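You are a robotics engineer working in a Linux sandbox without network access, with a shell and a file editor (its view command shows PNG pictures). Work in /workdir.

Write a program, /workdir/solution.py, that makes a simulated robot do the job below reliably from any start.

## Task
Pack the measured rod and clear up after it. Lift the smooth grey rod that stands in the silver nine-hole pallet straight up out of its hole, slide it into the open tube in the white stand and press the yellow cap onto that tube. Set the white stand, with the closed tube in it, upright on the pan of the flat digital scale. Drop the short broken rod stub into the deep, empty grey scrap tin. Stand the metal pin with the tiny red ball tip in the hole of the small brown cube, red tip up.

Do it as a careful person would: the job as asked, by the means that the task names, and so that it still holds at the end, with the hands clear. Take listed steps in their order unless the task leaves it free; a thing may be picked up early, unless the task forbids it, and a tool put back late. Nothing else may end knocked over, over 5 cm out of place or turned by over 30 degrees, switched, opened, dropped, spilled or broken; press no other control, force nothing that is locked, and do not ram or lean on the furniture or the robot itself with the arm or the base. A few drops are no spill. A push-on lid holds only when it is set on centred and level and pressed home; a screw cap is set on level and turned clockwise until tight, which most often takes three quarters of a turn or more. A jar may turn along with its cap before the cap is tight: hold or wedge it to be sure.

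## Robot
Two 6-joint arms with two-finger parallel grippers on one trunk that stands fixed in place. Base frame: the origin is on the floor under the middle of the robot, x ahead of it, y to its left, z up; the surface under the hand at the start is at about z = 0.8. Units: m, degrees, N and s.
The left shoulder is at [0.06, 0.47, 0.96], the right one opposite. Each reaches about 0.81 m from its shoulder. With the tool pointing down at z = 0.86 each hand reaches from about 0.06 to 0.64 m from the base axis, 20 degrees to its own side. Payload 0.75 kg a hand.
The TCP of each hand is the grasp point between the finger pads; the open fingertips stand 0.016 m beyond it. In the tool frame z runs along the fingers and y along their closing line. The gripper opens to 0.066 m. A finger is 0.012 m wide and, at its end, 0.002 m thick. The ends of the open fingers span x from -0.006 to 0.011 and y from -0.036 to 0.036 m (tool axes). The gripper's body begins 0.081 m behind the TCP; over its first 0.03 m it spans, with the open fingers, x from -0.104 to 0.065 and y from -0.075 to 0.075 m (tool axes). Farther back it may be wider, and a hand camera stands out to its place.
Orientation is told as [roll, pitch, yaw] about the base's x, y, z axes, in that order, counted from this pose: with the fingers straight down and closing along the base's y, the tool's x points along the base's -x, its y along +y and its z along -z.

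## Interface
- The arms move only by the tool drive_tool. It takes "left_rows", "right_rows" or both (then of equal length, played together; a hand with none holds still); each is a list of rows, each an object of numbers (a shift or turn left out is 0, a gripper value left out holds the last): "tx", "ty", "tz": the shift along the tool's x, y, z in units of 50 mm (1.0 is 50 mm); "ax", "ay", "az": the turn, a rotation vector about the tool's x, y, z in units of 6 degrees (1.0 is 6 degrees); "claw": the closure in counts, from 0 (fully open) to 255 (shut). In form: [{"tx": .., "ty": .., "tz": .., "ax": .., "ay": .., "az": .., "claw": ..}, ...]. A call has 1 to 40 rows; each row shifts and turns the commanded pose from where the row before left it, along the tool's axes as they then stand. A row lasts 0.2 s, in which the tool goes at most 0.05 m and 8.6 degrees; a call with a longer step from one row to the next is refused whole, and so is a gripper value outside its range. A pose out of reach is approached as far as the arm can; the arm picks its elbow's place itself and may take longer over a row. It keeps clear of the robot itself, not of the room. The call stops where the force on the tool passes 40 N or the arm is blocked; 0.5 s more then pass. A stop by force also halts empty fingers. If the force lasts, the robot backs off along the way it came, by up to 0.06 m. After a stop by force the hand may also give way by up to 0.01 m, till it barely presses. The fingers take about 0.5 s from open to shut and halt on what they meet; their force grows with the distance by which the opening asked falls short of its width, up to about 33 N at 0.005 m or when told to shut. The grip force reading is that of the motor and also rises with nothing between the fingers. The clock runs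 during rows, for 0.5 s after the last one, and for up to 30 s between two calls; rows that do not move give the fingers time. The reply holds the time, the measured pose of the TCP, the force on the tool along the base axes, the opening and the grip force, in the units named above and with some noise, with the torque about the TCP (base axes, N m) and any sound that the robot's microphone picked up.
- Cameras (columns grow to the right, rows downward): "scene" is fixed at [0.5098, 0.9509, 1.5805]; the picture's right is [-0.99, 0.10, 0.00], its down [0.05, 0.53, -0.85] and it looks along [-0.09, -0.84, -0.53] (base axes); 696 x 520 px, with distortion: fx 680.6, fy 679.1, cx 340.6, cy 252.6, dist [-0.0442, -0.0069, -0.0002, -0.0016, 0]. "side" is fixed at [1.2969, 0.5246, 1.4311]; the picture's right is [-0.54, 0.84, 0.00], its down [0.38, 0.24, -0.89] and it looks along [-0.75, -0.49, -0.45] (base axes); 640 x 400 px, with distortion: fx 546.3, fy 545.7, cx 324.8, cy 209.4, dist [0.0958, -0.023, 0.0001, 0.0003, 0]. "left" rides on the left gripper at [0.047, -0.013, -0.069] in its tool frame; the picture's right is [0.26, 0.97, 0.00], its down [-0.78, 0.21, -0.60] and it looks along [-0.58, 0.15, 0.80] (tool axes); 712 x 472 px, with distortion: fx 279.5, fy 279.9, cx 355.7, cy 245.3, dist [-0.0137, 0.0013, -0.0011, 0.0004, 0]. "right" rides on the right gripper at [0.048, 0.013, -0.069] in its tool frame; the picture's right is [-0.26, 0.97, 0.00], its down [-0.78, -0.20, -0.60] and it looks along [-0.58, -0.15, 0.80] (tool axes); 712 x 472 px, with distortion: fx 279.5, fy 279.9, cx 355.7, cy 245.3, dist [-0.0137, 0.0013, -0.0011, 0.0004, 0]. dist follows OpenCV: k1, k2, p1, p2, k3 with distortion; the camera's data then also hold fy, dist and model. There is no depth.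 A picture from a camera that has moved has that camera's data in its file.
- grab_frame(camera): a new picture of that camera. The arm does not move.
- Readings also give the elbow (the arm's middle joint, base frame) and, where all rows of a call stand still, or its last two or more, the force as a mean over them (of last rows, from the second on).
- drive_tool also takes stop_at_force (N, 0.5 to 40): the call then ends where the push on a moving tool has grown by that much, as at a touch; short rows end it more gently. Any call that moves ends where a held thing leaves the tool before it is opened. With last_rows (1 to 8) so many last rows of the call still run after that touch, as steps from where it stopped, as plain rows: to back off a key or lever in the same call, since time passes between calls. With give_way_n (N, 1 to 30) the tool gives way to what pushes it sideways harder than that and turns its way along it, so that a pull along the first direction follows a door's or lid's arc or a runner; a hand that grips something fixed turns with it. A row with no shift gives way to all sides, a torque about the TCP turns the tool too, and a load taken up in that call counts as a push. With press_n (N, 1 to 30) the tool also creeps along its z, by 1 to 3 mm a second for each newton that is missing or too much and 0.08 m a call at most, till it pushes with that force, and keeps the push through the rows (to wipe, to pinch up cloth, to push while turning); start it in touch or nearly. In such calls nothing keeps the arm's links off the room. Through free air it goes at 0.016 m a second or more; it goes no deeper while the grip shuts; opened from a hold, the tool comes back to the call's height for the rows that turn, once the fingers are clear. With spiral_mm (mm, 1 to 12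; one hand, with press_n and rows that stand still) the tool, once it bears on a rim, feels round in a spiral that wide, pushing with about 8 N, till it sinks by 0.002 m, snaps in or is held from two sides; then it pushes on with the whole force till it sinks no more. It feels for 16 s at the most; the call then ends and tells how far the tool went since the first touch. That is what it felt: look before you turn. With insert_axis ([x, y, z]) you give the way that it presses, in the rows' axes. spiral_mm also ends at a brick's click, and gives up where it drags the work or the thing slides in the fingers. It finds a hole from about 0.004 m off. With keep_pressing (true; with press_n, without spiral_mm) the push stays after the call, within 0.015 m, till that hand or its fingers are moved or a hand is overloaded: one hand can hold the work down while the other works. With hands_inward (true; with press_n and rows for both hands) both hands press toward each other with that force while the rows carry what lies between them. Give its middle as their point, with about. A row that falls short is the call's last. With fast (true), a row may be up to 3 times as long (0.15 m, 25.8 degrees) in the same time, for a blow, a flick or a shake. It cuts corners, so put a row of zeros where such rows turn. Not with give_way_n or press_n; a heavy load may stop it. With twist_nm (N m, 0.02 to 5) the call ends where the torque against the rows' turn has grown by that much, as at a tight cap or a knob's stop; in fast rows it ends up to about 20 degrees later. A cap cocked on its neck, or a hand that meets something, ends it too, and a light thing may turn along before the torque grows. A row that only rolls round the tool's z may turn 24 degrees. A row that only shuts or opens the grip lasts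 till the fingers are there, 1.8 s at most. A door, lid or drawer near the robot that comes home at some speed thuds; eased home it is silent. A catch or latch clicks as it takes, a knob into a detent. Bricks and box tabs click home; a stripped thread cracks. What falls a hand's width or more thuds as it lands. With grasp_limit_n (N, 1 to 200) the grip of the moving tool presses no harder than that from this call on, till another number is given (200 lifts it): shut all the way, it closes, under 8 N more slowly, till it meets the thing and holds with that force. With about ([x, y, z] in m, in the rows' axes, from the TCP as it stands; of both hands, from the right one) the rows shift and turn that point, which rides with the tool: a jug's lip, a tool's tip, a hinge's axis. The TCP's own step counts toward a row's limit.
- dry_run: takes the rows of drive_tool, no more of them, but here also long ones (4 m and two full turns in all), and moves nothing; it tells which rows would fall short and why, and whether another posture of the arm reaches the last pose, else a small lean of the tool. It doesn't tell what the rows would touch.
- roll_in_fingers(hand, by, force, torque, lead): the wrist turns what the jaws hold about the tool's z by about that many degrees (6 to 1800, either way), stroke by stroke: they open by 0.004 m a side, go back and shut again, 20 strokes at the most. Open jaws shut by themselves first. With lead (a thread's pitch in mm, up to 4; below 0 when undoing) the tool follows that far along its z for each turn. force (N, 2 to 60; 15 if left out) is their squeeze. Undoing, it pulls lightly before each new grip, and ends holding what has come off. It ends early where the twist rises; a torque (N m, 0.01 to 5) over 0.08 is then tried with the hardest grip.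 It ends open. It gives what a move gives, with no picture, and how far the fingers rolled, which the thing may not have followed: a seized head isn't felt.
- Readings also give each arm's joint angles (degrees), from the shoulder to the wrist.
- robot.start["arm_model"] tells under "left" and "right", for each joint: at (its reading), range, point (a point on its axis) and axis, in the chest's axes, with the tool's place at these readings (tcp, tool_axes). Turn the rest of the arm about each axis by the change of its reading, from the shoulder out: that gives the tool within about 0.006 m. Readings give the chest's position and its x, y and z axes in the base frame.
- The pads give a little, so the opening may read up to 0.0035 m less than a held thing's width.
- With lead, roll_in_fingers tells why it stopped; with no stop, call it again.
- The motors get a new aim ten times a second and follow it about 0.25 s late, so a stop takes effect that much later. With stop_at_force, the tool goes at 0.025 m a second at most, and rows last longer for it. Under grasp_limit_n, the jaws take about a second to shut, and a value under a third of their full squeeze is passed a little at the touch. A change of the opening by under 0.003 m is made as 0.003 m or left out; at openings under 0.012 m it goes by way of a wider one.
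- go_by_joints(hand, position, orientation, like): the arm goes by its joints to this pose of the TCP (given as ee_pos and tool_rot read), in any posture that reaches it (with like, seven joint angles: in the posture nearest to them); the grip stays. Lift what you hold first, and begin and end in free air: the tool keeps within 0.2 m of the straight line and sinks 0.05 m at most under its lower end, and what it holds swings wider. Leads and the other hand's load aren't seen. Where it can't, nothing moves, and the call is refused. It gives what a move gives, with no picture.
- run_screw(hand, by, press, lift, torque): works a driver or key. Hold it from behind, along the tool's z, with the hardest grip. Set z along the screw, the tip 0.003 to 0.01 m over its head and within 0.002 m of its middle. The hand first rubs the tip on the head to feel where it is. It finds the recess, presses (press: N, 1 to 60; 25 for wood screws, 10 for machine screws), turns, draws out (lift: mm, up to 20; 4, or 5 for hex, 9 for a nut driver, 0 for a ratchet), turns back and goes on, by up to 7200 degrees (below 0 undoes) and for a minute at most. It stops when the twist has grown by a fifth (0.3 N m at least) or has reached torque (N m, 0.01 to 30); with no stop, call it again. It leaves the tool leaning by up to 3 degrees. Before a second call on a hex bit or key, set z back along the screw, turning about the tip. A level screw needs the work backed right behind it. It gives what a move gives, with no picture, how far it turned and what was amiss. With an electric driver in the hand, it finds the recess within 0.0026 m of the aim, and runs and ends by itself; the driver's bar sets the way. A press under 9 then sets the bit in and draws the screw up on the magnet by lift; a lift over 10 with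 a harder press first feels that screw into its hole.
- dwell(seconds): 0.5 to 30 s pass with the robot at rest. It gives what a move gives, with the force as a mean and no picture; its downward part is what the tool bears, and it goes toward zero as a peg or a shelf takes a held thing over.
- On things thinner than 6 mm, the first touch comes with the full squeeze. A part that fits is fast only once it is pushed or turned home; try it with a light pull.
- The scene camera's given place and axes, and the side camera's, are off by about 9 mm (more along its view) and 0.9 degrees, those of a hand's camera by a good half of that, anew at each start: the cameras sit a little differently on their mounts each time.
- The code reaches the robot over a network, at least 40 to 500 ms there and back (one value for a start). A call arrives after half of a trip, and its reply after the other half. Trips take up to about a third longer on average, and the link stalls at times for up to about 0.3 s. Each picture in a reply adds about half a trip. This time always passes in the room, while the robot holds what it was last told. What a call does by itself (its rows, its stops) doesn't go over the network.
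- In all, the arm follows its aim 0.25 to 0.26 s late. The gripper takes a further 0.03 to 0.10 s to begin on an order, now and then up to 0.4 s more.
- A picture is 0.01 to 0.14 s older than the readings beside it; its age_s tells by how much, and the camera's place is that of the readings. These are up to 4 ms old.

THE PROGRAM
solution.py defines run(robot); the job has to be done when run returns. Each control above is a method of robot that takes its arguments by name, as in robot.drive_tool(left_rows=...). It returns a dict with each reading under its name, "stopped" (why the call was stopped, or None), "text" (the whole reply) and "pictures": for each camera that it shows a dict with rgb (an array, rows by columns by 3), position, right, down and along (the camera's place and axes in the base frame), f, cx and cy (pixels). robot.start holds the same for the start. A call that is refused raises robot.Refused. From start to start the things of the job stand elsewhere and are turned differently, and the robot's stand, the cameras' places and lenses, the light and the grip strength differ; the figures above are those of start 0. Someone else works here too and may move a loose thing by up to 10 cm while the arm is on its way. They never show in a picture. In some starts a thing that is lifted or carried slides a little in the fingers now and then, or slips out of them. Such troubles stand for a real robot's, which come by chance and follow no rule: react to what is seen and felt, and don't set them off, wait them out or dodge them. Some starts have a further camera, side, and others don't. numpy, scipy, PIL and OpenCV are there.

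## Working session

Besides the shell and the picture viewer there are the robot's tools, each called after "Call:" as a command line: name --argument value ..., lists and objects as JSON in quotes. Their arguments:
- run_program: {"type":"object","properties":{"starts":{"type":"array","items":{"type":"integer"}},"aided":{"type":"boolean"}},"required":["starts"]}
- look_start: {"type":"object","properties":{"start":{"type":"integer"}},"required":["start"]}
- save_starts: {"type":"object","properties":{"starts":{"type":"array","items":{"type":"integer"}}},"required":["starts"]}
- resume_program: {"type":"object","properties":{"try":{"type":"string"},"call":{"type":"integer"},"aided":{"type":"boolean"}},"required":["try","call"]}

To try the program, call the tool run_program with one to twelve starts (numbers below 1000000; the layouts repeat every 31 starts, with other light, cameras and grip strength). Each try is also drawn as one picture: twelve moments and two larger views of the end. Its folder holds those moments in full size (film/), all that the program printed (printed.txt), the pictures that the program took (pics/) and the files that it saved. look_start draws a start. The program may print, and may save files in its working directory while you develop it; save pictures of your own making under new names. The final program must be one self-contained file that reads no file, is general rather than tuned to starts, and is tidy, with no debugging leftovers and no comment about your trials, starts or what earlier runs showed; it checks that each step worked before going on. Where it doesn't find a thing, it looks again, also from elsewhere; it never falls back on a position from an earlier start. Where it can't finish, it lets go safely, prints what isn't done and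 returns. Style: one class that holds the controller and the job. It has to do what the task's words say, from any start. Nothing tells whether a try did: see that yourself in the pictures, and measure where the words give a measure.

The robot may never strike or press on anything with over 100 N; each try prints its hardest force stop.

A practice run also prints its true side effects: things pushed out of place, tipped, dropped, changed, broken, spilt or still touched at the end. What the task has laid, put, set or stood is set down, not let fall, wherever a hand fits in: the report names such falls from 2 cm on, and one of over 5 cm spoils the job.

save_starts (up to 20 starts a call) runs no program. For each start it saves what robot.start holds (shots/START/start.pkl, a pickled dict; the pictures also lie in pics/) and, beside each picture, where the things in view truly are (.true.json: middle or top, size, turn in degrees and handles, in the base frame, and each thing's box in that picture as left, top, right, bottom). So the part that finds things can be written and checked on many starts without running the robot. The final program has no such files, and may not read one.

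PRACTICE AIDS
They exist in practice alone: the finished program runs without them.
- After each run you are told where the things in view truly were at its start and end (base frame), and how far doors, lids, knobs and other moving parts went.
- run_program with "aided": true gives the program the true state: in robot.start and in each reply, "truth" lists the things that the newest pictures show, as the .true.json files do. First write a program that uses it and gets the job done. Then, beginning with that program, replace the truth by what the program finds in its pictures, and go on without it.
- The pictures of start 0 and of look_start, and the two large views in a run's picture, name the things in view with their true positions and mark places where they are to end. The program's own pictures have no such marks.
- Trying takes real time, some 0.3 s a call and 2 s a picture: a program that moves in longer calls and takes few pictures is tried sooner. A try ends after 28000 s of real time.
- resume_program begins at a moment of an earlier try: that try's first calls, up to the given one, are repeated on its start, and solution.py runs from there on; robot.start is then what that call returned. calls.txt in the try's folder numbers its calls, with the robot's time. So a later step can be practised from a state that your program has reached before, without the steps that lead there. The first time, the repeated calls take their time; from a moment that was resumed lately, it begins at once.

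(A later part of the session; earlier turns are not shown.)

```bash
cd /workdir; cat src/30_vision.py
```

```text
# ---------------------------------------------------------------- pictures

GAMMA = 2.2
MATCH = 0.6
FIT_SLACK = np.diag(spread(0.4, 0.4, 0.3, 0.3) ** 2)


def develop(shot):
    """A picture in linear light, with its gradients, its grain and its lens."""
    rgb = shot["rgb"].astype(np.float32)
    soft = cv2.GaussianBlur(rgb, (0, 0), 1.1)
    slopes = [cv2.Sobel(soft, cv2.CV_32F, *order, scale=1 / 8) for order in ((1, 0), (0, 1))]
    return Record(soft=soft, slopes=slopes, light=cv2.GaussianBlur((rgb / 255) ** GAMMA, (0, 0), 0.6),
                  grain=1.5 + 3 * np.median(np.abs(slopes[0])), size=np.array(rgb.shape[1::-1]),
                  focal=np.array([shot["f"], shot["fy"]]), centre=np.array([shot["cx"], shot["cy"]]),
                  distortion=shot["dist"][:4])


def project(picture, points):
    """The pixels of points given in the camera's axes."""
    x, y = np.moveaxis(points[..., :2] / np.maximum(points[..., 2:], 1), -1, 0)
    k1, k2, p1, p2 = picture.distortion
    square = np.minimum(x * x + y * y, 4)
    gain = 1 + square * (k1 + k2 * square) + 2 * (square < 4) * (p1 * y + p2 * x)
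    return np.stack([x * gain + p2 * square, y * gain + p1 * square], -1) * picture.focal + picture.centre


def sample(image, pixels):
    return cv2.remap(image, pixels.astype(np.float32), None, cv2.INTER_LINEAR, borderMode=cv2.BORDER_REPLICATE)


def crosses(planes, rays):
    """Which of the rays from the origin pass through a convex body."""
    rates = planes[:, :3] @ rays.T + 1e-9
    reach = planes[:, 3:] / rates
    return np.where(rates < 0, reach, 0).max(0, initial=0) < np.where(rates > 0, reach, 1).min(0, initial=1)


def in_sight(picture, points, blockers):
    """Which points lie in the picture and behind no blocker: a convex body, with its mouth if it is hollow."""
    pixels = project(picture, points)
    seen = (points[:, 2] > 20) & (pixels > 4).all(1) & (pixels < picture.size - 5).all(1)
    for body, *mouths in blockers:
        rays = points[seen] - 2 * unit(points[seen])
        seen[seen] = np.any([~crosses(body, rays)] + [crosses(mouth, rays) for mouth in mouths], axis=0)
    return seen


def outline(thing, view, spacing):
    """Marks on a thing's outlines, spacing (an angle) apart, for its pose view in the camera's axes.

    A mark is a row of point, tangent (both in the thing's axes), tint and group.
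    """
    marks = [np.zeros((0, 10))]
    for part in thing.parts:
        seen = carry(view, part.points)
        ahead = seen[:, 2] > 10
        if ahead.mean() < 0.4:
            continue
        if part.planes is not None:
            flat = (1000 * seen[ahead, :2] / seen[ahead, 2:]).astype(np.float32)
            ring = part.points[ahead][cv2.convexHull(flat, returnPoints=False)[:, 0]]
        elif -part.facing * view[:3, 2] @ seen[0] * np.ptp(part.points[:, 0]) > 0.7 * spacing * length(seen[0]) ** 2:
            ring = part.points[::-part.facing]
        else:
            continue
        ring = np.vstack([ring, ring[:1]])
        run = np.r_[0, np.cumsum(length(np.diff(unit(carry(view, ring)), axis=0)))]
        count = int(np.clip(run[-1] / spacing, 12, 200))
        stops = (np.arange(count) + 0.5) * run[-1] / count
        points = np.stack([np.interp(stops, run, column) for column in ring.T], 1)
        tangents = unit(np.diff(ring, axis=0)[np.searchsorted(run, stops) - 1])
        rows = np.c_[points, tangents, np.tile([*part.tint, part.group], (count, 1))]
        if part is thing.parts[0] and thing.width < 30:
            rows[np.abs(tangents[:, 2]) < 0.7, 9] = 2
        near = ((invert(view)[:2, 3] - points[:, :2]) * points[:, :2]).sum(1) > 0
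        marks.append(rows[near if part.rim else points[:, 2] >= part.above])
    return np.vstack(marks)


def worth(marks):
    """Weights for marks, such that small groups are not drowned by large ones."""
    groups = marks[:, 9].astype(int)
    weights = 1 / np.sqrt(np.bincount(groups)[groups])
    return weights / weights.sum()


def lay(picture, marks, view):
    """The marks' pixels, their outward normals, and how far a step of the thing moves them along these."""
    points = carry(view, marks[:, :3])
    pixels = project(picture, points)
    along = unit(project(picture, carry(view, marks[:, :3] + 0.01 * marks[:, 3:6])) - pixels)
    normals = along[:, ::-1] * [1, -1]
    across = normals * picture.focal / points[:, 2:]
    pull = np.c_[across, -(across * points[:, :2]).sum(1) / points[:, 2]] @ view[:3, :3]
    return pixels, normals, np.c_[pull, np.cross(marks[:, :3], pull)]


def contrast(marks, falls):
    """The strength of each mark's kind of edge, from the colours' outward falls (mark, place, colour)."""
    tints = marks[:, None, 6:9]
    return np.where(tints.any(2), (falls * tints).sum(2), np.sqrt((falls ** 2).mean(2)))


def gradients(picture, marks, pixels, normals):
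    """The strength of each mark's kind of edge at pixels (mark, place), across the outline and along it."""
    right, down = (sample(slope, pixels) for slope in picture.slopes)
    x, y = normals.astype(np.float32).T[:, :, None, None]
    return contrast(marks, -right * x - down * y).clip(0), np.abs(contrast(marks, right * y - down * x))


def scan(picture, marks, believed, doubt):
    """Try a grid of poses along the ways in which doubt moves the marks most, and give the best one."""
    marks = marks[::1 + len(marks) // 100]
    pixels, normals, _ = lay(picture, marks, believed)
    ways = np.linalg.cholesky(doubt).T
    moves = 100 * np.array([project(picture, carry(believed @ from_step(way / 100), marks[:, :3])) - pixels
                            for way in ways])
    mixes, sizes, _ = np.linalg.svd(moves.reshape(6, -1) / np.sqrt(len(marks)), full_matrices=False)
    counts = np.minimum((sizes[:3] * [2, 2, 1]).astype(int), [28, 28, 3])
    ticks = [3 * np.arange(-count, count + 1) / max(count, 1) for count in counts]
    trials = grid(*ticks) @ mixes[:, :3].T
    across, along = gradients(picture, marks, pixels[:, None] + trials @ moves.transpose(1, 0, 2), normals)
    score = worth(marks) @ (across ** 2 / (across ** 2 + 4 * along ** 2 + picture.grain ** 2))
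    return believed @ from_step(trials[np.argmax(score * (1 - length(trials) ** 2 / 80))] @ ways)


def edges(picture, marks, pixels, normals, reach):
    """For each mark: how far out its edge lies, how clear it is (0 to 1), and how much brighter inside."""
    ticks = np.arange(-np.ceil(reach) - 1, np.ceil(reach) + 1.1, 0.5)
    lines = pixels[:, None] + ticks[:, None] * normals[:, None]
    beside = (normals[:, ::-1] * [1, -1])[:, None]
    light = sum(sample(picture.light, lines + side * beside) for side in (-1, 0, 1)) / 3
    to_grey = 255 / GAMMA * (light.mean((1, 2), keepdims=True) + 1e-3) ** (1 / GAMMA - 1)
    strength = contrast(marks, (light[:, :-2] - light[:, 2:]) * to_grey)
    inner, middle, outer = strength[:, :-2], strength[:, 1:-1], strength[:, 2:]
    peaks = (middle >= inner) & (middle > outer) & (middle > picture.grain)
    best = (peaks * np.sqrt(np.abs(middle)) * np.exp(-0.8 * (ticks[2:-2] / reach) ** 2)).argmax(1)
    at = np.arange(len(marks)), best
    found = peaks.any(1)
    offsets = ticks[best + 2] + (inner[at] - outer[at]) / np.minimum(inner[at] - 2 * middle[at] + outer[at], -1e-6) / 4
    within, without = light[:, :-4][at].mean(1), light[:, 4:][at].mean(1)
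    return found * offsets, found * np.clip(middle[at] / 15, 0, 1), (within - without) / (within + without + 1e-3)


def fit_outline(picture, thing, marks, view, believed, doubt):
    """Move a thing from the pose view until its marks lie on edges; doubt is the covariance of believed.

    Gives the pose, what the edges alone tell of it (weight and pull), and the share of marks matched.
    A seventh unknown takes up the glare that makes bright things look larger.
    """
    prior = np.zeros((7, 7))
    prior[:6, :6], prior[6, 6] = np.linalg.inv(doubt), 1 / 0.4 ** 2
    slopes = lay(picture, marks, view)[2]
    widest = np.sqrt(((slopes @ doubt) * slopes).sum(1).max())
    trust = min(1, 25 / len(marks)) / thing.blur ** 2
    for reach in np.r_[np.geomspace(np.clip(widest, 3, 7), 2, 4), 2]:
        pixels, normals, slopes = lay(picture, marks, view)
        offsets, clear, glare = edges(picture, marks, pixels, normals, reach)
        slopes = np.c_[slopes, glare]
        back = np.r_[to_step(invert(view) @ believed), 0]
        step = np.zeros(7)
        for width in (0.6, 0.4, 0.3, 0.3):
            weighted = slopes.T * trust * clear / (1 + ((offsets - slopes @ step) / (width * reach)) ** 2)
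            weight, pull = weighted @ slopes, weighted @ offsets
            step = np.linalg.solve(weight + prior, pull + prior @ back)
        last, view = view, view @ from_step(step[:6])
    across, along = gradients(picture, marks, (pixels + offsets[:, None] * normals)[:, None], normals)
    near = np.abs(offsets - slopes @ step) < 0.8 + thing.slack * length(slopes[:, :3])
    groups = marks[:, 9].astype(int)
    counts = np.bincount(groups)
    shares = np.bincount(groups, near & (clear > 0) & (across > 1.5 * along)[:, 0]) / np.maximum(counts, 1)
    leak = weight[:6, 6] / (weight[6, 6] + prior[6, 6])
    surprise = back @ prior @ back
    return Record(view=last, weight=weight[:6, :6] - np.outer(leak, weight[6, :6]), pull=pull[:6] - leak * pull[6],
                  match=np.average(shares, weights=np.minimum(counts, 12)) * (surprise < 40), surprise=surprise)


def edge_map(picture, points, tint):
    """Edges at a grid of points (camera's axes), as complex numbers that hold twice their direction."""
    colours = sample(picture.soft, project(picture, points))
    if tint.min() < 0 < tint.max():
        colours = (colours @ tint)[..., None]
    along_x, along_y = np.gradient(colours, axis=(0, 1))
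    slopes = along_x + 1j * along_y
    return (slopes ** 2).mean(2) / ((np.abs(slopes) ** 2).mean(2) + picture.grain ** 2)


def best_places(field, cell, marks, yaws, count):
    """Where marks seen from above fit an edge map best: rows of score, cell indices and yaw."""
    size = [fft.next_fast_len(side) for side in field.shape]
    spectrum = fft.fft2(field.astype(np.complex64), size)
    points, normals = (marks[:, 0] + 1j * marks[:, 1]) / cell, marks[:, 4] - 1j * marks[:, 3]
    best, best_yaw = np.zeros(size, np.float32), np.zeros(size)
    for yaw in yaws:
        turned = points * np.exp(1j * yaw)
        template = np.zeros(size, np.complex64)
        np.add.at(template, (np.rint(turned.real).astype(int), np.rint(turned.imag).astype(int)),
                  worth(marks) * (normals * np.exp(1j * yaw)) ** 2)
        score = fft.ifft2(spectrum * fft.fft2(template).conj()).real
        best_yaw[score > best] = yaw
        best = np.maximum(best, score)
    rows, columns = np.nonzero((best == cv2.dilate(best, np.ones((9, 9)))) & (best > 0.05))
    places = np.c_[best[rows, columns], rows, columns, best_yaw[rows, columns]]
    return places[np.argsort(-places[:, 0])[:count]]
```

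```bash
cd /workdir; cat src/40_model.py
```

```text
# ---------------------------------------------------------------- the job

OPEN = 66.0
# The right arm's base fixes where the model's bench lies and how it is turned.
BASE_DOUBT = {"right": spread(0.1, 4, 0.5, 0.01), "left": spread(8, 4, 0.5, 1)}
JOINT_DOUBT = np.array([0.01, 0.6, 0.6, 3, 2, 2.5]) * DEG
PLAY = spread(0.3, 0.3, 0.07, 0.07)
# A joint sags past its command by SAG. It sticks until it is wound up by STICK, and creeps in over CREEP seconds.
SAG = np.array([0.0, 0.6, 0.0, 0.0, 0.15, 0.0]) * DEG
STICK = np.array([0.16, 1.05, 0.36, 0.18, 0.2, 0.18]) * DEG
NOTICE = np.array([0.06, 0.15, 0.1, 0.2, 0.1, 0.2]) * DEG
CREEP = np.array([12.0, 40.0, 8.0, 10.0, 8.0, 10.0])
CRUISE = 180.0
SIGHT_LINE = unit(np.array([0.0, -0.45, 1.0]))
WORK_AREA = np.array([[200, -580], [760, 420]])
PAD, TOES = np.array([1.0, 0.0, 4.0]), np.array([[-4.0, 0.0, 16.0], [8.5, 0.0, 16.0]])
ATTEMPTS = 10
# Where each thing is to go, and how wide the fingers open for it.
TARGETS = {"rod": "tube", "cap": "tube", "stand": "scale", "stub": "tin", "pin": "cube"}
OPENINGS = {"rod": 34.0, "cap": 48.0, "stand": 60.0, "stub": 30.0, "pin": 26.0}
# The heights over its foot at which a round thing can be gripped, the best one first, and the hand's best lean to it.
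HOLDS = {
    "rod": Record(heights=(84, 92, 72, 50, 28, 12), lean=30),
    "cap": Record(heights=(18, 13), lean=22),
    "stub": Record(heights=(18, 12)),
    "pin": Record(heights=(44, 54, 63, 30, 12), lean=45),
}
# What a thing sits in or on when it is in its place, and the height of its foot there.
SEATS = {"tube": ("stand", 0.0), "rod": ("tube", TUBE_FLOOR), "cap": ("tube", CAP_HOME), "pin": ("cube", CUBE_FLOOR)}
# A thing enters its seat tipped by some degrees, so that one edge catches first, and about along the camera's line of
# sight, on which its place is known least. Its foot's route and end are in (mm past the middle, mm over the rim).
ENTRIES = {
    "rod": Record(tip=0, route=[(-8, 22), (-3.6, 10), (1.3, -4)], end=(1, -11)),
    "cap": Record(tip=-16, route=[(-1, 25), (-1.5, 12), (-4.5, 6), (-2, 1.2), (3, -0.5)], end=(0, -5.5)),
    "pin": Record(tip=19, route=[(-15, 21), (-7.5, 10), (-3, 3.5), (1.7, -1.5)], end=(2.2, -11)),
}
SURVEY = [(460, -330), (460, -450), (330, -330), (460, -200), (340, -100), (580, -130), (560, 30), (400, 100)]
UPRIGHT, LYING, UPSIDE_DOWN = turn(), turn(y=np.pi / 2), turn(y=np.pi)
# The ways in which the small things may rest, each with the height of what they rest on.
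RESTS = {
    "rod": [(LYING, floor) for floor in (0.0, SCALE_TOP, PALLET_TOP)] + [(UPRIGHT, 0.0), (UPRIGHT, PALLET_TOP)],
    "pin": [(LYING, floor) for floor in (PALLET_TOP, 0.0, SCALE_TOP)] + [(UPRIGHT, 0.0)],
    "cap": [(rest, floor) for floor in (0.0, SCALE_TOP, STAND_TOP) for rest in (UPRIGHT, LYING, UPSIDE_DOWN)],
    "stub": [(rest, floor) for floor in (0.0, TIN_FLOOR, SCALE_TOP) for rest in (UPRIGHT, LYING)],
    "stand": [(UPRIGHT, floor) for floor in (0.0, SCALE_TOP)],
    "tube": [],
}


class Packer:
    """The controller and the job."""

    def __init__(self, robot):
        self.robot = robot
        self.reply = robot.start
        self.links = {hand: read_links(robot.start, hand) for hand in HANDS}
        self.command = {hand: read_pose(robot.start, hand) for hand in HANDS}
        self.windup = {hand: np.zeros(6) for hand in HANDS}
        self.searches = dict.fromkeys(SHAPES, 0)
        self.presses, self.snapped = 0, False
        self.nodes = {}
        self.covariance = np.zeros((0, 0))
        for hand in HANDS:
            shoulder = shift(*self.links[hand][0])
            mount = invert(self.command[hand]) @ read_camera(robot.start["pictures"][hand])
            self.add_node(hand + " base", None, shoulder, BASE_DOUBT[hand])
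            self.add_node(hand + " arm", hand + " base", invert(shoulder), JOINT_DOUBT)
            self.nodes[hand + " arm"].joints = self.joints(hand)
            self.add_node(hand, hand + " arm", np.eye(4), PLAY)
            self.add_node(hand + " camera", hand, mount, spread(3.5, 5, 0.5, 0.5))
        self.add_node("scene camera", None, read_camera(robot.start["pictures"]["scene"]), spread(12, 20, 1.2, 1.2))
        for name in SHAPES:
            self.add_node(name, None, shift(*WORK_AREA.mean(0)), np.zeros(6))
        self.lenses = {hand: self.label(develop(robot.start["pictures"][hand]), hand) for hand in HANDS}

    # ------------------------------------------------------------ the model

    def add_node(self, name, parent, pose, deviations):
        span = slice(len(self.covariance), len(self.covariance) + 6)
        self.nodes[name] = Record(parent=parent, pose=pose, span=span, known=False, joints=None, offsets=np.zeros(6))
        self.covariance = np.pad(self.covariance, (0, 6))
        self.covariance[span, span] = np.diag(deviations ** 2)

    def chain(self, name):
        """A node's pose over the bench, and the step that each unknown of the model gives it."""
        if name is None:
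            return np.eye(4), np.zeros((6, len(self.covariance)))
        node = self.nodes[name]
        pose, steps = self.chain(node.parent)
        pose = pose @ node.pose
        steps[:, node.span] = adjoint(pose)
        if node.joints is not None:
            tool, by_joint = forward(self.links[name.split()[0]], node.joints + node.offsets)
            steps[:, node.span] @= by_joint
            pose = pose @ tool
        return pose, steps

    def relative(self, origin, name):
        """The same for a node as seen from another one, with the steps in its own axes."""
        (base, base_steps), (pose, steps) = self.chain(origin), self.chain(name)
        return invert(base) @ pose, adjoint(invert(pose)) @ (steps - base_steps)

    def pose(self, name, origin=None):
        return invert(self.chain(origin)[0]) @ self.chain(name)[0]

    def top(self, name):
        return carry(self.pose(name), UP * SHAPES[name].top)

    def middle(self, name):
        return carry(self.pose(name), UP * SHAPES[name].top * (0.5 if tilt(self.pose(name)) > 0.3 else 1))

    def lineage(self, name):
        """A thing, after the things that carry it."""
        return self.lineage(self.nodes[name].parent) + [name] if name in SHAPES else []

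    def known(self):
        return [name for name in SHAPES if all(self.nodes[each].known for each in self.lineage(name))]

    def riders(self, name):
        """The known things that move with a node."""
        direct = [other for other in self.known() if self.nodes[other].parent == name]
        return direct + [rider for other in direct for rider in self.riders(other)]

    def put(self, name, parent, pose, deviations):
        """Begin anew with a thing, at a pose in its parent's axes."""
        node = self.nodes[name]
        node.parent, node.pose, node.known = parent, pose, True
        self.covariance[node.span] = self.covariance[:, node.span] = 0
        self.loosen(name, deviations)

    def seat(self, name):
        """Take a thing to be in its seat."""
        parent, height = SEATS[name]
        self.put(name, parent, shift(z=height), spread(0.7, 3 if name == "cap" else 0.3, 0.7, 1))

    def others(self, name):
        """The known things that don't move with a node."""
        return [other for other in self.known() if other != name and other not in self.riders(name)]

    def loosen(self, name, deviations, about=None):
        """Allow for a thing having moved, in the axes of the pose about (else upright ones at its foot)."""
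        pose, span = self.pose(name), self.nodes[name].span
        steps = adjoint(invert(pose) @ (shift(*pose[:3, 3]) if about is None else about)) * deviations
        self.covariance[span, span] += steps @ steps.T

    def attach(self, name, parent):
        """From now on a thing moves with another node."""
        node = self.nodes[name]
        change = np.eye(len(self.covariance))
        node.pose, change[node.span] = self.relative(parent, name)
        node.parent = parent
        self.covariance = change @ self.covariance @ change.T

    def assume(self, postures):
        """Set the arms' readings. What was learnt about an arm's play fades as its posture changes."""
        for hand, joints in postures.items():
            arm, play = self.nodes[hand + " arm"], self.nodes[hand]
            kept = np.exp(-length(joints - arm.joints) / (20 * DEG))
            arm.joints = joints
            play.pose = from_step(kept * to_step(play.pose))
            self.covariance[play.span] *= kept
            self.covariance[:, play.span] *= kept
            self.covariance[play.span, play.span] += (1 - kept ** 2) * np.diag(PLAY ** 2)

    def correct(self, origin, name, fit):
        """Take in a measurement of a thing's pose as seen from another node (an iterated Kalman step)."""
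        taken = np.zeros(len(self.covariance))
        for _ in range(3):
            view, steps = self.relative(origin, name)
            shared = self.covariance @ steps.T
            gain = shared @ np.linalg.inv(np.eye(6) + fit.weight @ steps @ shared)
            change = gain @ (fit.pull + fit.weight @ (to_step(invert(view) @ fit.view) + steps @ taken)) - taken
            taken += change
            for node in self.nodes.values():
                if node.joints is None:
                    node.pose = node.pose @ from_step(change[node.span])
                else:
                    node.offsets = node.offsets + change[node.span]
        self.covariance = self.covariance - gain @ fit.weight @ shared.T
        self.covariance = (self.covariance + self.covariance.T) / 2

    def snapshot(self):
        return copy.deepcopy((self.nodes, self.covariance))

    def restore(self, snapshot):
        self.nodes, self.covariance = copy.deepcopy(snapshot)

    # ------------------------------------------------------------ seeing

    def blockers(self, picture, name, bench):
        """The bodies that may hide a thing, as planes in the axes of a camera that sees the bench at a pose."""
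        bodies = [(bench @ self.pose(other), [part, *SHAPES[other].mouths], 0.7)
                  for other in self.known() if other != name for part in SHAPES[other].solids]
        if picture.source in HANDS:
            gap = picture.gap + 12 * (self.nodes[name].parent == picture.source)
            bodies += [(invert(self.nodes[picture.camera].pose), [part], 1.5) for part in fingers(gap)]
        else:
            bodies += [(bench @ self.pose(hand), [part], 5) for hand in HANDS for part in fingers(self.gap(hand)) + PALM]
        return [[carry_planes(pose, part.planes + [0, 0, 0, margin]) for part in parts] for pose, parts, margin in bodies]

    def marks_in_sight(self, picture, name, view):
        """The marks of a thing that a picture shows if it has the pose view, and their share."""
        marks = outline(appearance(name, self.pose(name)), view, 3 / picture.focal[0])
        seen = in_sight(picture, carry(view, marks[:, :3]), self.blockers(picture, name, view @ invert(self.pose(name))))
        return marks[seen], worth(marks) @ seen if seen.sum() >= 12 else 0.0

    def observe(self, picture, name):
        """Correct the model by where a picture shows a thing. Gives the fit, or None if it can't be seen."""
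        self.assume(picture.joints)
        believed, steps = self.relative(picture.camera, name)
        doubt = steps @ self.covariance @ steps.T
        doubt += FIT_SLACK + 0.003 * np.diag(np.diag(doubt))
        marks, shown = self.marks_in_sight(picture, name, believed)
        if shown < 0.25:
            return None
        view = scan(picture, marks, believed, doubt)
        marks, shown = self.marks_in_sight(picture, name, view)
        if shown < 0.25:
            return None
        fit = fit_outline(picture, appearance(name, self.pose(name)), marks, view, believed, doubt)
        fit.shown = shown
        if fit.match >= MATCH:
            self.correct(picture.camera, name, fit)
        return fit

    def unsettle(self, name, extent):
        """Allow for a thing having slid in the fingers, or having been pushed where it stands."""
        parent = self.nodes[name].parent
        if parent in HANDS:
            self.loosen(name, np.array([1, 0.1, 1, 0.1 * DEG, 5 * DEG, 0.1 * DEG]) * extent, self.pose(parent) @ shift(*PAD))
            self.loosen(name, spread(0, 5, 0, 0) * extent, self.pose(name))
        elif parent is None:
            self.loosen(name, spread(7 * extent, 0.2, 0.1, 5 * extent))
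        else:
            self.loosen(name, spread(0.6, 0.5, 2, 0))

    def track(self, picture, name):
        """Observe a thing, and take it as shifted only if the picture clearly says so."""
        before = self.snapshot()
        still = self.observe(picture, name)
        if still is None:
            return None
        unmoved = self.snapshot()
        for extent in (1, 2.5) if still.match < MATCH else (1,):
            self.restore(before)
            self.unsettle(name, extent)
            moved = self.observe(picture, name)
            if moved and moved.match >= max(MATCH + 0.1 * (extent > 1), still.match + (0.1 if still.surprise < 8 else -0.05)):
                return moved
        self.restore(unmoved)
        return still

    def label(self, picture, source):
        """Note on a picture where it was taken from."""
        picture.source, picture.camera, picture.joints = source, source + " camera", {}
        picture.eye = self.pose(picture.camera)[:3, 3]
        if source in HANDS:
            picture.joints, picture.gap = {source: self.joints(source)}, self.gap(source)
        return picture

    def photograph(self, source):
        return self.label(develop(self.robot.grab_frame(camera=source)["pictures"][source]), source)

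    def look(self, hand, *watched):
        """Take a picture and follow every known thing in it; the watched ones may have been shifted."""
        picture = self.photograph(hand)
        watched = dict.fromkeys(each for name in watched for each in self.lineage(name) if each in self.known())
        fits = {name: self.observe(picture, name) for name in self.known() if name not in watched}
        fits.update({name: self.track(picture, name) for name in watched})
        picture.fits = {name: fit for name, fit in fits.items() if fit}
        picture.seen = {name for name, fit in picture.fits.items() if fit.match >= MATCH}
        return picture

    def bench_map(self, pictures, name, level, cell):
        """The pictures' edges, laid over one another on a level above the bench."""
        ticks = [np.arange(low, high, cell) for low, high in WORK_AREA.T]
        cells = grid(*ticks, level).reshape(len(ticks[0]), -1, 3)
        total, weights = 0, 0
        for picture in pictures:
            self.assume(picture.joints)
            camera = self.pose(picture.camera)
            points = carry(invert(camera), cells)
            coarse = points[2::4, 2::4]
            seen = in_sight(picture, coarse.reshape(-1, 3), self.blockers(picture, name, invert(camera)))
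            steepness = (camera[2, 3] - level) / length(coarse)
            weight = cv2.resize(seen.reshape(steepness.shape) * (steepness > 0.45) * steepness ** 2, grid.shape[1::-1])
            total = total + weight * edge_map(picture, points, SHAPES[name].parts[0].tint)
            weights = weights + weight
        return total / (weights + 0.3)

    def support(self, point):
        """The height of the surface under a point."""
        floors = {"pallet": PALLET_TOP, "stand": STAND_TOP, "scale": SCALE_TOP, "tin": TIN_FLOOR}
        tops = [floor for name, floor in floors.items() if self.nodes[name].known
                and outside(SHAPES[name].solids[0].planes, carry(invert(self.pose(name)), [[*point[:2], 14]]))[0] < 0]
        return max(tops, default=0.0)

    def overlaps(self, name, pose):
        """Whether a thing at a pose would lie inside another one."""
        core = carry(pose, np.linspace(0.2, 0.8, 7)[:, None] * UP * SHAPES[name].top)
        return any(outside(SHAPES[other].solids[0].planes, carry(invert(self.pose(other)), core)).min() < 0
                   for other in self.others(name) if not SHAPES[other].mouths)

    def guesses(self, pictures, name, rest, floor):
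        """Poses at which a thing may rest on a level: rest turns it onto the side that is down."""
        thing, rest = SHAPES[name], resting(name, rest, floor)
        level = floor + (thing.width / 2 if lies(rest) else thing.top)
        cell = 2.5 if thing.width > 30 else 1.5
        marks = outline(appearance(name, rest), turn(x=np.pi) @ shift(z=-5000) @ rest, cell / 5000)
        marks[:, :3], marks[:, 3:6] = carry(rest, marks[:, :3]), marks[:, 3:6] @ rest[:3, :3].T
        yaws = np.arange(0, (360 if lies(rest) else thing.period) * DEG + 1e-6, 3 * cell / length(marks[:, :2]).max())
        poses = []
        for _, row, column, yaw in best_places(self.bench_map(pictures, name, level, cell), cell, marks, yaws, 60):
            place = WORK_AREA[0] + cell * np.array([row, column])
            pose = shift(*place) @ turn(z=yaw) @ rest
            if self.support(place) == floor and not self.overlaps(name, pose):
                poses.append(pose)
        return poses[:4]

    def options(self, pictures, name):
        """Where a thing may be, as lists of (parent, pose, deviations); the usual places come first."""
        snug = spread(0.6, 0.3, 0.6, 1)
        if name == "rod" and "pallet" in self.known():
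            yield [("pallet", shift(x, y, PALLET_HOLE_FLOOR), snug) for x, y in PALLET_HOLES]
        across = 25 if len(pictures) == 1 else 4
        for rest, floor in RESTS.get(name, [(UPRIGHT, 0.0)]):
            yield [(None, pose, spread(across, 0.2, 0.1, 4)) for pose in self.guesses(pictures, name, rest, floor)]
        parent, height = SEATS.get(name, (None, 0))
        if parent in self.known():
            yield [(parent, shift(z=level), snug) for level in [height] + [TUBE_TOP] * (name == "cap")]

    def find(self, pictures, name):
        """Search pictures for a thing, and adopt the place that they bear out best."""
        self.nodes[name].known = False
        before = best = self.snapshot()
        most = 0.0
        for options in self.options(pictures, name):
            for option in options:
                self.put(name, *option)
                fits = [fit for picture in pictures if (fit := self.observe(picture, name))]
                evidence = sum(fit.shown * (fit.match - 0.5) for fit in fits) - 0.3
                if evidence > most:
                    most, best = evidence, self.snapshot()
                self.restore(before)
            if most > 0.2 * len(pictures):
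                break
        self.restore(best)
        self.assume({hand: self.joints(hand) for hand in HANDS})
        return most > 0
```

```bash
cd /workdir; cat src/50_move.py
```

```text
    # ------------------------------------------------------------ moving

    def joints(self, hand):
        return backward(self.links[hand], read_pose(self.reply, hand))

    def gap(self, hand):
        return 1000 * self.reply[hand + "_finger_gap"]

    def joints_for(self, hand, pose, least_bend=20 * DEG):
        """The readings at which a hand truly has a pose."""
        arm = self.nodes[hand + " arm"]
        as_read = invert(self.nodes[hand + " base"].pose @ arm.pose) @ pose @ invert(self.nodes[hand].pose)
        return backward(self.links[hand], as_read, least_bend) - arm.offsets

    def aim_at(self, hand, pose):
        """Note a new command, and how it winds up the joints."""
        change = backward(self.links[hand], pose) - backward(self.links[hand], self.command[hand])
        self.windup[hand] = np.clip(self.windup[hand] + change, -STICK, STICK)
        self.command[hand] = pose

    def drive(self, hand, aims, gap=None, **options):
        """Command a hand through poses, as the robot reads them; gap also sets the fingers."""
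        poses = [self.command[hand]]
        for aim in aims:
            origin = poses[-1]
            step = to_step(invert(origin) @ aim)
            count = 1 + int(max(length(step[:3]) / 48, length(step[3:]) / (8.3 * DEG)))
            poses += [origin @ from_step(step * (index + 1) / count) for index in range(count)]
        poses = poses[1:] + poses[-1:]
        for begin in range(0, len(poses), 40):
            rows = []
            for pose in poses[begin:begin + 40]:
                row = to_step(invert(self.command[hand]) @ pose) / np.repeat([50, 6 * DEG], 3)
                rows.append(dict(zip(("tx", "ty", "tz", "ax", "ay", "az"), row.tolist())))
                self.aim_at(hand, pose)
            if gap is not None:
                rows[len(rows) // 3]["claw"] = round(255 * (1 - min(gap, OPEN) / OPEN))
            began = self.reply["t"]
            self.reply = self.robot.drive_tool(**{hand + "_rows": rows}, **options)
            self.windup[hand] *= np.exp(-np.clip(self.reply["t"] - began - 0.2 * (len(rows) - 2), 0.5, 3) / CREEP)
            self.assume({hand: self.joints(hand)})
            self.snapped |= "snap" in self.reply.get("heard", "")
            if self.reply["stopped"]:
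                self.command[hand], self.windup[hand] = read_pose(self.reply, hand), SAG.copy()
                break
        for name in self.riders(hand)[:1]:
            if self.gap(hand) < SHAPES[name].width - 5:
                self.attach(name, None)
                self.nodes[name].known = False
                self.drive(hand, [], OPENINGS[name])
                raise RuntimeError(f"the {name} slipped out of the fingers")
        return not self.reply["stopped"]

    def follow(self, hand, path, gap=None, afresh=False):
        """Drive through joint readings, leading each joint by what its friction holds back."""
        last, windup = self.joints(hand), self.windup[hand]
        lead = -SAG if afresh else backward(self.links[hand], self.command[hand]) - last - windup
        aims = []
        for joints in path:
            eagerness = np.minimum(np.abs(joints - last) / NOTICE, 1)
            windup = windup + (np.sign(joints - last) * STICK - windup) * eagerness
            aims.append(forward(self.links[hand], joints + lead + windup)[0])
            last = joints
        return self.drive(hand, aims, gap)

    def line(self, start, end, stride):
        """Poses along the straight way between two others."""
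        step = to_step(invert(start) @ end)
        count = int(np.ceil(max(length(step[:3]) / stride, length(step[3:]) / (5 * DEG)) - 1e-6))
        return [start @ from_step(step * (index + 1) / count) for index in range(count)]

    def glide(self, hand, goal, gap=None, stride=12):
        return self.follow(hand, [self.joints_for(hand, pose) for pose in self.line(self.pose(hand), goal, stride)], gap)

    def miss(self, hand, goal, point):
        """The way from a point of the hand to where the pose goal would put it."""
        return carry(goal, point) - carry(self.pose(hand), point)

    def steer(self, hand, goal, point=PAD, within=1.2):
        """Correct the hand until the readings show it at a pose nearby."""
        for _ in range(8):
            step = to_step(invert(self.pose(hand)) @ goal)
            if length(self.miss(hand, goal, point) * [1, 1, 0.5]) < within and length(step[3:]) < 1.2 * DEG:
                return True
            if not self.glide(hand, self.pose(hand) @ from_step(step * (1 if length(step[:3]) > 4 else 0.8))):
                break
        return False

    def nudge(self, hand, move):
        """Shift the command without turning it, in short rows, which the arm follows most evenly."""
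        shares = np.linspace(0, 1, 2 + int(length(move) / 2))[1:]
        return self.drive(hand, [shift(*share * move) @ self.command[hand] for share in shares])

    def slide(self, hand, goal, way, stride, point=PAD, give=20.0, within=0.5):
        """Move a point of the hand along a line to its goal, a stride at a time.

        Ends there, or where the command has gone on by give while the hand stays. Gives the distance left.
        """
        left = least = self.miss(hand, goal, point) @ way
        owed, begun = 0.0, False
        while left > within and owed < give:
            ahead = np.clip(0.8 * left, 0.8, stride)
            if begun:
                moved = self.nudge(hand, ahead * way + 0.55 * (self.miss(hand, goal, point) - left * way))
            else:
                moved = begun = self.glide(hand, shift(*min(ahead, 4) * way) @ self.pose(hand))
            left = self.miss(hand, goal, point) @ way
            least, owed = (left, 0.0) if left < least - 0.5 * max(ahead, owed) else (least, owed + ahead)
            if not moved or "snap" in self.reply.get("heard", ""):
                break
        return left

    def rise(self, hand, height):
        return self.slide(hand, shift(z=height + 2) @ self.pose(hand), UP, 7, give=30, within=2) < 4

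    def relax(self, hand):
        """Take the push off whatever the hand bears on."""
        self.drive(hand, [forward(self.links[hand], self.joints(hand) - SAG)[0]])
        self.windup[hand] = np.zeros(6)

    def relief(self, hand):
        """A map, in cm, of the heights that a hand and its load have to keep."""
        heights = np.full((120, 200), 45.0 if self.riders(hand) else CRUISE)
        points = self.skin(self.others(hand))
        np.maximum.at(heights, tuple((points[:, :2] // 10 + [20, 100]).astype(int).T), points[:, 2] + 25)
        heights = cv2.dilate(heights, cv2.getStructuringElement(cv2.MORPH_ELLIPSE, (9, 9)))
        return lambda places: heights[tuple((places[:, :2] // 10 + [20, 100]).astype(int).T)]

    def travel(self, hand, goal, gap=None):
        """Go to a pose by way of a level at which the hand and its load pass over everything."""
        palm = [(x, y, -81) for x in np.linspace(-104, 65, 5) for y in np.linspace(-75, 75, 5)]
        bulk = np.vstack([body.points for body in fingers(OPEN) + PALM] + [palm, self.skin(self.riders(hand), hand)])
        start, arm, relief = self.pose(hand), self.nodes[hand + " arm"], self.relief(hand)
        here, there = self.joints_for(hand, start), self.joints_for(hand, goal)
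        count = 2 + int(max(np.abs(there - here).max() / (6 * DEG), length((goal - start)[:3, 3]) / 35))
        poses = [self.pose(hand + " base") @ arm.pose @ forward(self.links[hand], joints + arm.offsets)[0]
                 for joints in np.linspace(here, there, count)]
        if "stand" in self.riders(hand):
            # The stand is kept upright all the way.
            poses = [pose @ turn(*np.cross(up, pose[2, :3])) for pose, up in zip(poses, np.linspace(start, goal, count)[:, 2, :3])]
        level = max(pose[2, 3] + (relief(points := carry(pose, bulk)) - points[:, 2]).max() for pose in poses)
        poses = [shift(z=max(0, level - pose[2, 3])) @ pose for pose in poses]
        bend = min(42 * DEG, here[2] - 12 * DEG, there[2] - 12 * DEG)
        path = self.line(start, poses[0], 25) + poses + poses[-1:] + self.line(poses[-1], goal, 22)
        return self.follow(hand, paced([here] + [self.joints_for(hand, pose, bend) for pose in path]), gap, afresh=True)

    def park(self, hand):
        side = np.sign(self.links[hand][0, 1])
        rest = shift(290, 430 * side, 270) @ pointing(0, 0)
        for _ in range(3):
            if length((rest - self.pose(hand))[:3, 3]) > 40:
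                self.travel(hand, rest)

    def go(self, hand, goal, gap=None):
        """Travel to a pose, with the other hand out of the way."""
        self.park(HANDS[1 - HANDS.index(hand)])
        require(any(self.travel(hand, goal, gap) for _ in range(6)), f"the {hand} arm was stopped on its way")

    # ------------------------------------------------------------ choosing poses

    def skin(self, names, origin=None):
        """Points on the surfaces of things."""
        return np.vstack([np.zeros((0, 3))] + [carry(self.pose(name, origin), SHAPES[name].skin) for name in names])

    def crowding(self, pose, gap, obstacles):
        """A cost that grows as a hand comes near the bench, the walls or points of other things."""
        near = carry(invert(pose), obstacles)
        near = near[(np.abs(near[:, :2]) < [130, 100]).all(1) & (near[:, 2] < 40)]
        cost = 0.0
        for bodies, margin in ((fingers(gap), 3), (PALM, 6)):
            corners = carry(pose, np.vstack([body.points for body in bodies]))
            room = min([outside(body.planes, near).min(initial=99) for body in bodies]
                       + [2 * corners[:, 2].min(), 590 - np.abs(corners[:, 1]).max(), corners[:, 0].min() - 175])
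            cost += 4 * np.exp((margin - room) / (1.5 * margin)) if room > margin else np.inf
        return cost

    def viewpoints(self, hand, point, distance):
        """Poses, with their costs, from which a hand's camera sees a point clear of the fingers."""
        mount = self.pose(hand + " camera", hand)
        back = shift(*-carry(mount, distance * SIGHT_LINE))
        obstacles, load, relief = self.skin(self.others(hand)), self.skin(self.riders(hand), hand), self.relief(hand)
        views = []
        for heading in np.arange(-180, 180, 30) * DEG:
            for lean in np.array([-25, -10, 5, 20, 40]) * DEG:
                pose = shift(*point) @ pointing(heading, lean) @ back
                cost = strain(self.joints_for(hand, pose)) + 2 * lean ** 2
                if cost < 5 and (relief(points := carry(pose, load)) < points[:, 2]).all():
                    views.append((cost + self.crowding(shift(z=-25) @ pose, OPEN + 30, obstacles), pose))
        return [view for view in views if view[0] < 5]

    # ------------------------------------------------------------ searching

    def lookers(self):
        """The hands whose cameras may go and look; while one carries a thing, the other stays out of its way."""
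        return [hand for hand in HANDS if self.riders(hand)] or HANDS

    def look_from(self, hand, pose, *watched):
        self.go(hand, pose, None if self.riders(hand) else OPEN)
        return self.look(hand, *watched)

    def look_at(self, point, distance, earlier=(), watched=(), hands=None):
        """A list with a picture of a point from another side than the earlier ones; empty if none can be taken."""
        views = []
        for hand in hands or self.lookers():
            for cost, pose in self.viewpoints(hand, point, distance):
                camera = pose @ self.nodes[hand + " camera"].pose
                cost += sum(4 * np.exp(-length(camera[:3, 3] - old.eye) / 70) for old in earlier)
                cost -= sum(6 * self.marks_in_sight(self.lenses[hand], name, invert(camera) @ self.pose(name))[1]
                            for name in watched)
                views.append((cost + length((pose - self.pose(hand))[:3, 3]) / 400, hand, pose))
        return [self.look_from(*min(views, key=first)[1:], *watched)] if views else []

    def confirm(self, name):
        """Whether a thing is seen, from up to three sides, about where the model has it."""
        pictures = []
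        for distance in (210, 240, 290):
            pictures += self.look_at(self.middle(name), distance, pictures, [name])
            if pictures and name in pictures[-1].seen:
                return True
        return False

    def sweep(self, name):
        """Yields pictures, each of which uncovers the most of the places that a thing may have got to."""
        cells = np.array([[*place, self.support(place) + 5] for place in grid(*map(np.arange, *WORK_AREA, (20, 20)))])
        odds = np.exp(-length(cells[:, :2] - self.middle(name)[:2]) / 80)
        views = []
        for hand, place in itertools.product(self.lookers(), grid(*map(np.linspace, *WORK_AREA, (5, 8)), 0)):
            for cost, pose in self.viewpoints(hand, place, 290 - 50 * self.searches[name]):
                lens, bench = self.lenses[hand], invert(pose @ self.nodes[hand + " camera"].pose)
                points = carry(bench, cells)
                gain = in_sight(lens, points, self.blockers(lens, name, bench)) * np.minimum(330 / length(points), 1) ** 5
                views.append(Record(hand=hand, pose=pose, gain=gain, liking=np.exp(-0.05 * cost)))
        while views:
            view = max(views, key=lambda each: each.liking * each.gain @ odds)
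            odds *= 1 - 0.7 * view.gain
            views = [other for other in views if length((other.pose - view.pose)[:3, 3]) > 70]
            yield self.look_from(view.hand, view.pose)

    def search(self, name):
        """Look for a thing around the place where it last was, and on all over the bench; check a find from close by."""
        require(self.searches[name] < 2, f"the {name} was not found")
        sweep, pictures = self.sweep(name), []
        for count in (4, 3, 4, 5, 0):
            self.nodes[name].known = False
            pictures += itertools.islice(sweep, count)
            if self.find(pictures, name):
                close = []
                for distance in (190, 220, 250):
                    close += self.look_at(self.middle(name), distance, close, [name])
                    if sum(picture.fits[name].match - 0.5 for picture in close if name in picture.fits) > 0.52:
                        return
                pictures += close
        self.nodes[name].known = False
        self.searches[name] += 1
        raise RuntimeError(f"the {name} was not found")

    def need(self, *names):
        """Search for those of the things, and of the ones that carry them, whose places aren't known."""
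        for name in names:
            for each in self.lineage(name):
                if not self.nodes[each].known:
                    self.search(each)

    def relocate(self, name):
        """Look for a thing that a picture failed to show: where it should be, with its carrier, and on its own."""
        carrier = self.lineage(name)[0]
        if self.confirm(name):
            return
        if carrier != name and not self.confirm(carrier):
            self.search(carrier)
            if self.confirm(name):
                return
        self.search(name)

    def shows(self, picture, name):
        """Whether a picture bears out a thing's place; a weak match needs its carrier not to be missing."""
        carrier = self.lineage(name)[0]
        return name in picture.seen and (picture.fits[name].match > 0.75 or carrier in picture.seen or carrier not in picture.fits)

    def approach(self, hand, name, pose, gap=None):
        """Go to a pose (a function of the model) near a thing, and make sure that the thing is still there."""
        self.go(hand, pose(), gap)
        if not self.shows(self.look(hand, name, *self.riders(hand)[:1]), name):
            before = self.top(name)
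            self.relocate(name)
            require(length(self.top(name) - before) < 15, f"the {name} has been moved")
            self.go(hand, pose(), gap)

    def watch(self, hand, name):
        """Look again at a thing that a hand is close to, and at what the hand holds."""
        held = self.riders(hand)[:1]
        fits = self.look(hand, name, *held).fits
        for each in [name] + held:
            matches = [fits[part].match for part in self.lineage(each) if part in fits]
            require(max(matches, default=1) > 0.4, f"the {each} is not where it was")

    def novelty(self, hand, pose, name):
        """How much a picture of a thing from a pose would tell about the arm."""
        arm = self.nodes[hand + " arm"]
        present, arm.joints = arm.joints, self.joints_for(hand, pose)
        steps = self.relative(hand + " camera", name)[1] / spread(0.4, 0.6, 0.2, 0.1)[:, None]
        arm.joints = present
        return np.linalg.slogdet(np.eye(6) + steps @ self.covariance @ steps.T)[1]

    def calibrate(self, hand, names, distances):
        """Look at things from the postures that tell most about the arm's and the camera's errors."""
        pictures = []
        for distance in distances:
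            views = [(self.novelty(hand, pose, name) - 0.5 * cost, pose) for name in names if self.nodes[name].known
                     for cost, pose in self.viewpoints(hand, self.top(name), distance)]
            if views:
                self.go(hand, max(views, key=first)[1], OPEN)
                pictures.append(self.look(hand))
        return pictures

    def survey(self):
        """Find the pallet, calibrate the right arm on it, find the other things and calibrate the left arm."""
        pictures = []
        for place in SURVEY:
            new = self.look_at([*place, 0], 340, hands=["right"])
            pictures += new
            if new and "pallet" not in self.known() and self.find(new, "pallet"):
                pictures += self.calibrate("right", ["pallet"], (260, 260, 240))
        self.need("pallet")
        for name in SHAPES:
            if name not in self.known():
                self.find(pictures, name)
        self.calibrate("right", ["pallet", "stand", "cube"], (190, 190, 170))
        self.need("scale")
        self.look_at(self.top("scale"), 330, hands=["left"])
        self.calibrate("left", ["scale", "tin"], (280, 240, 200))
```

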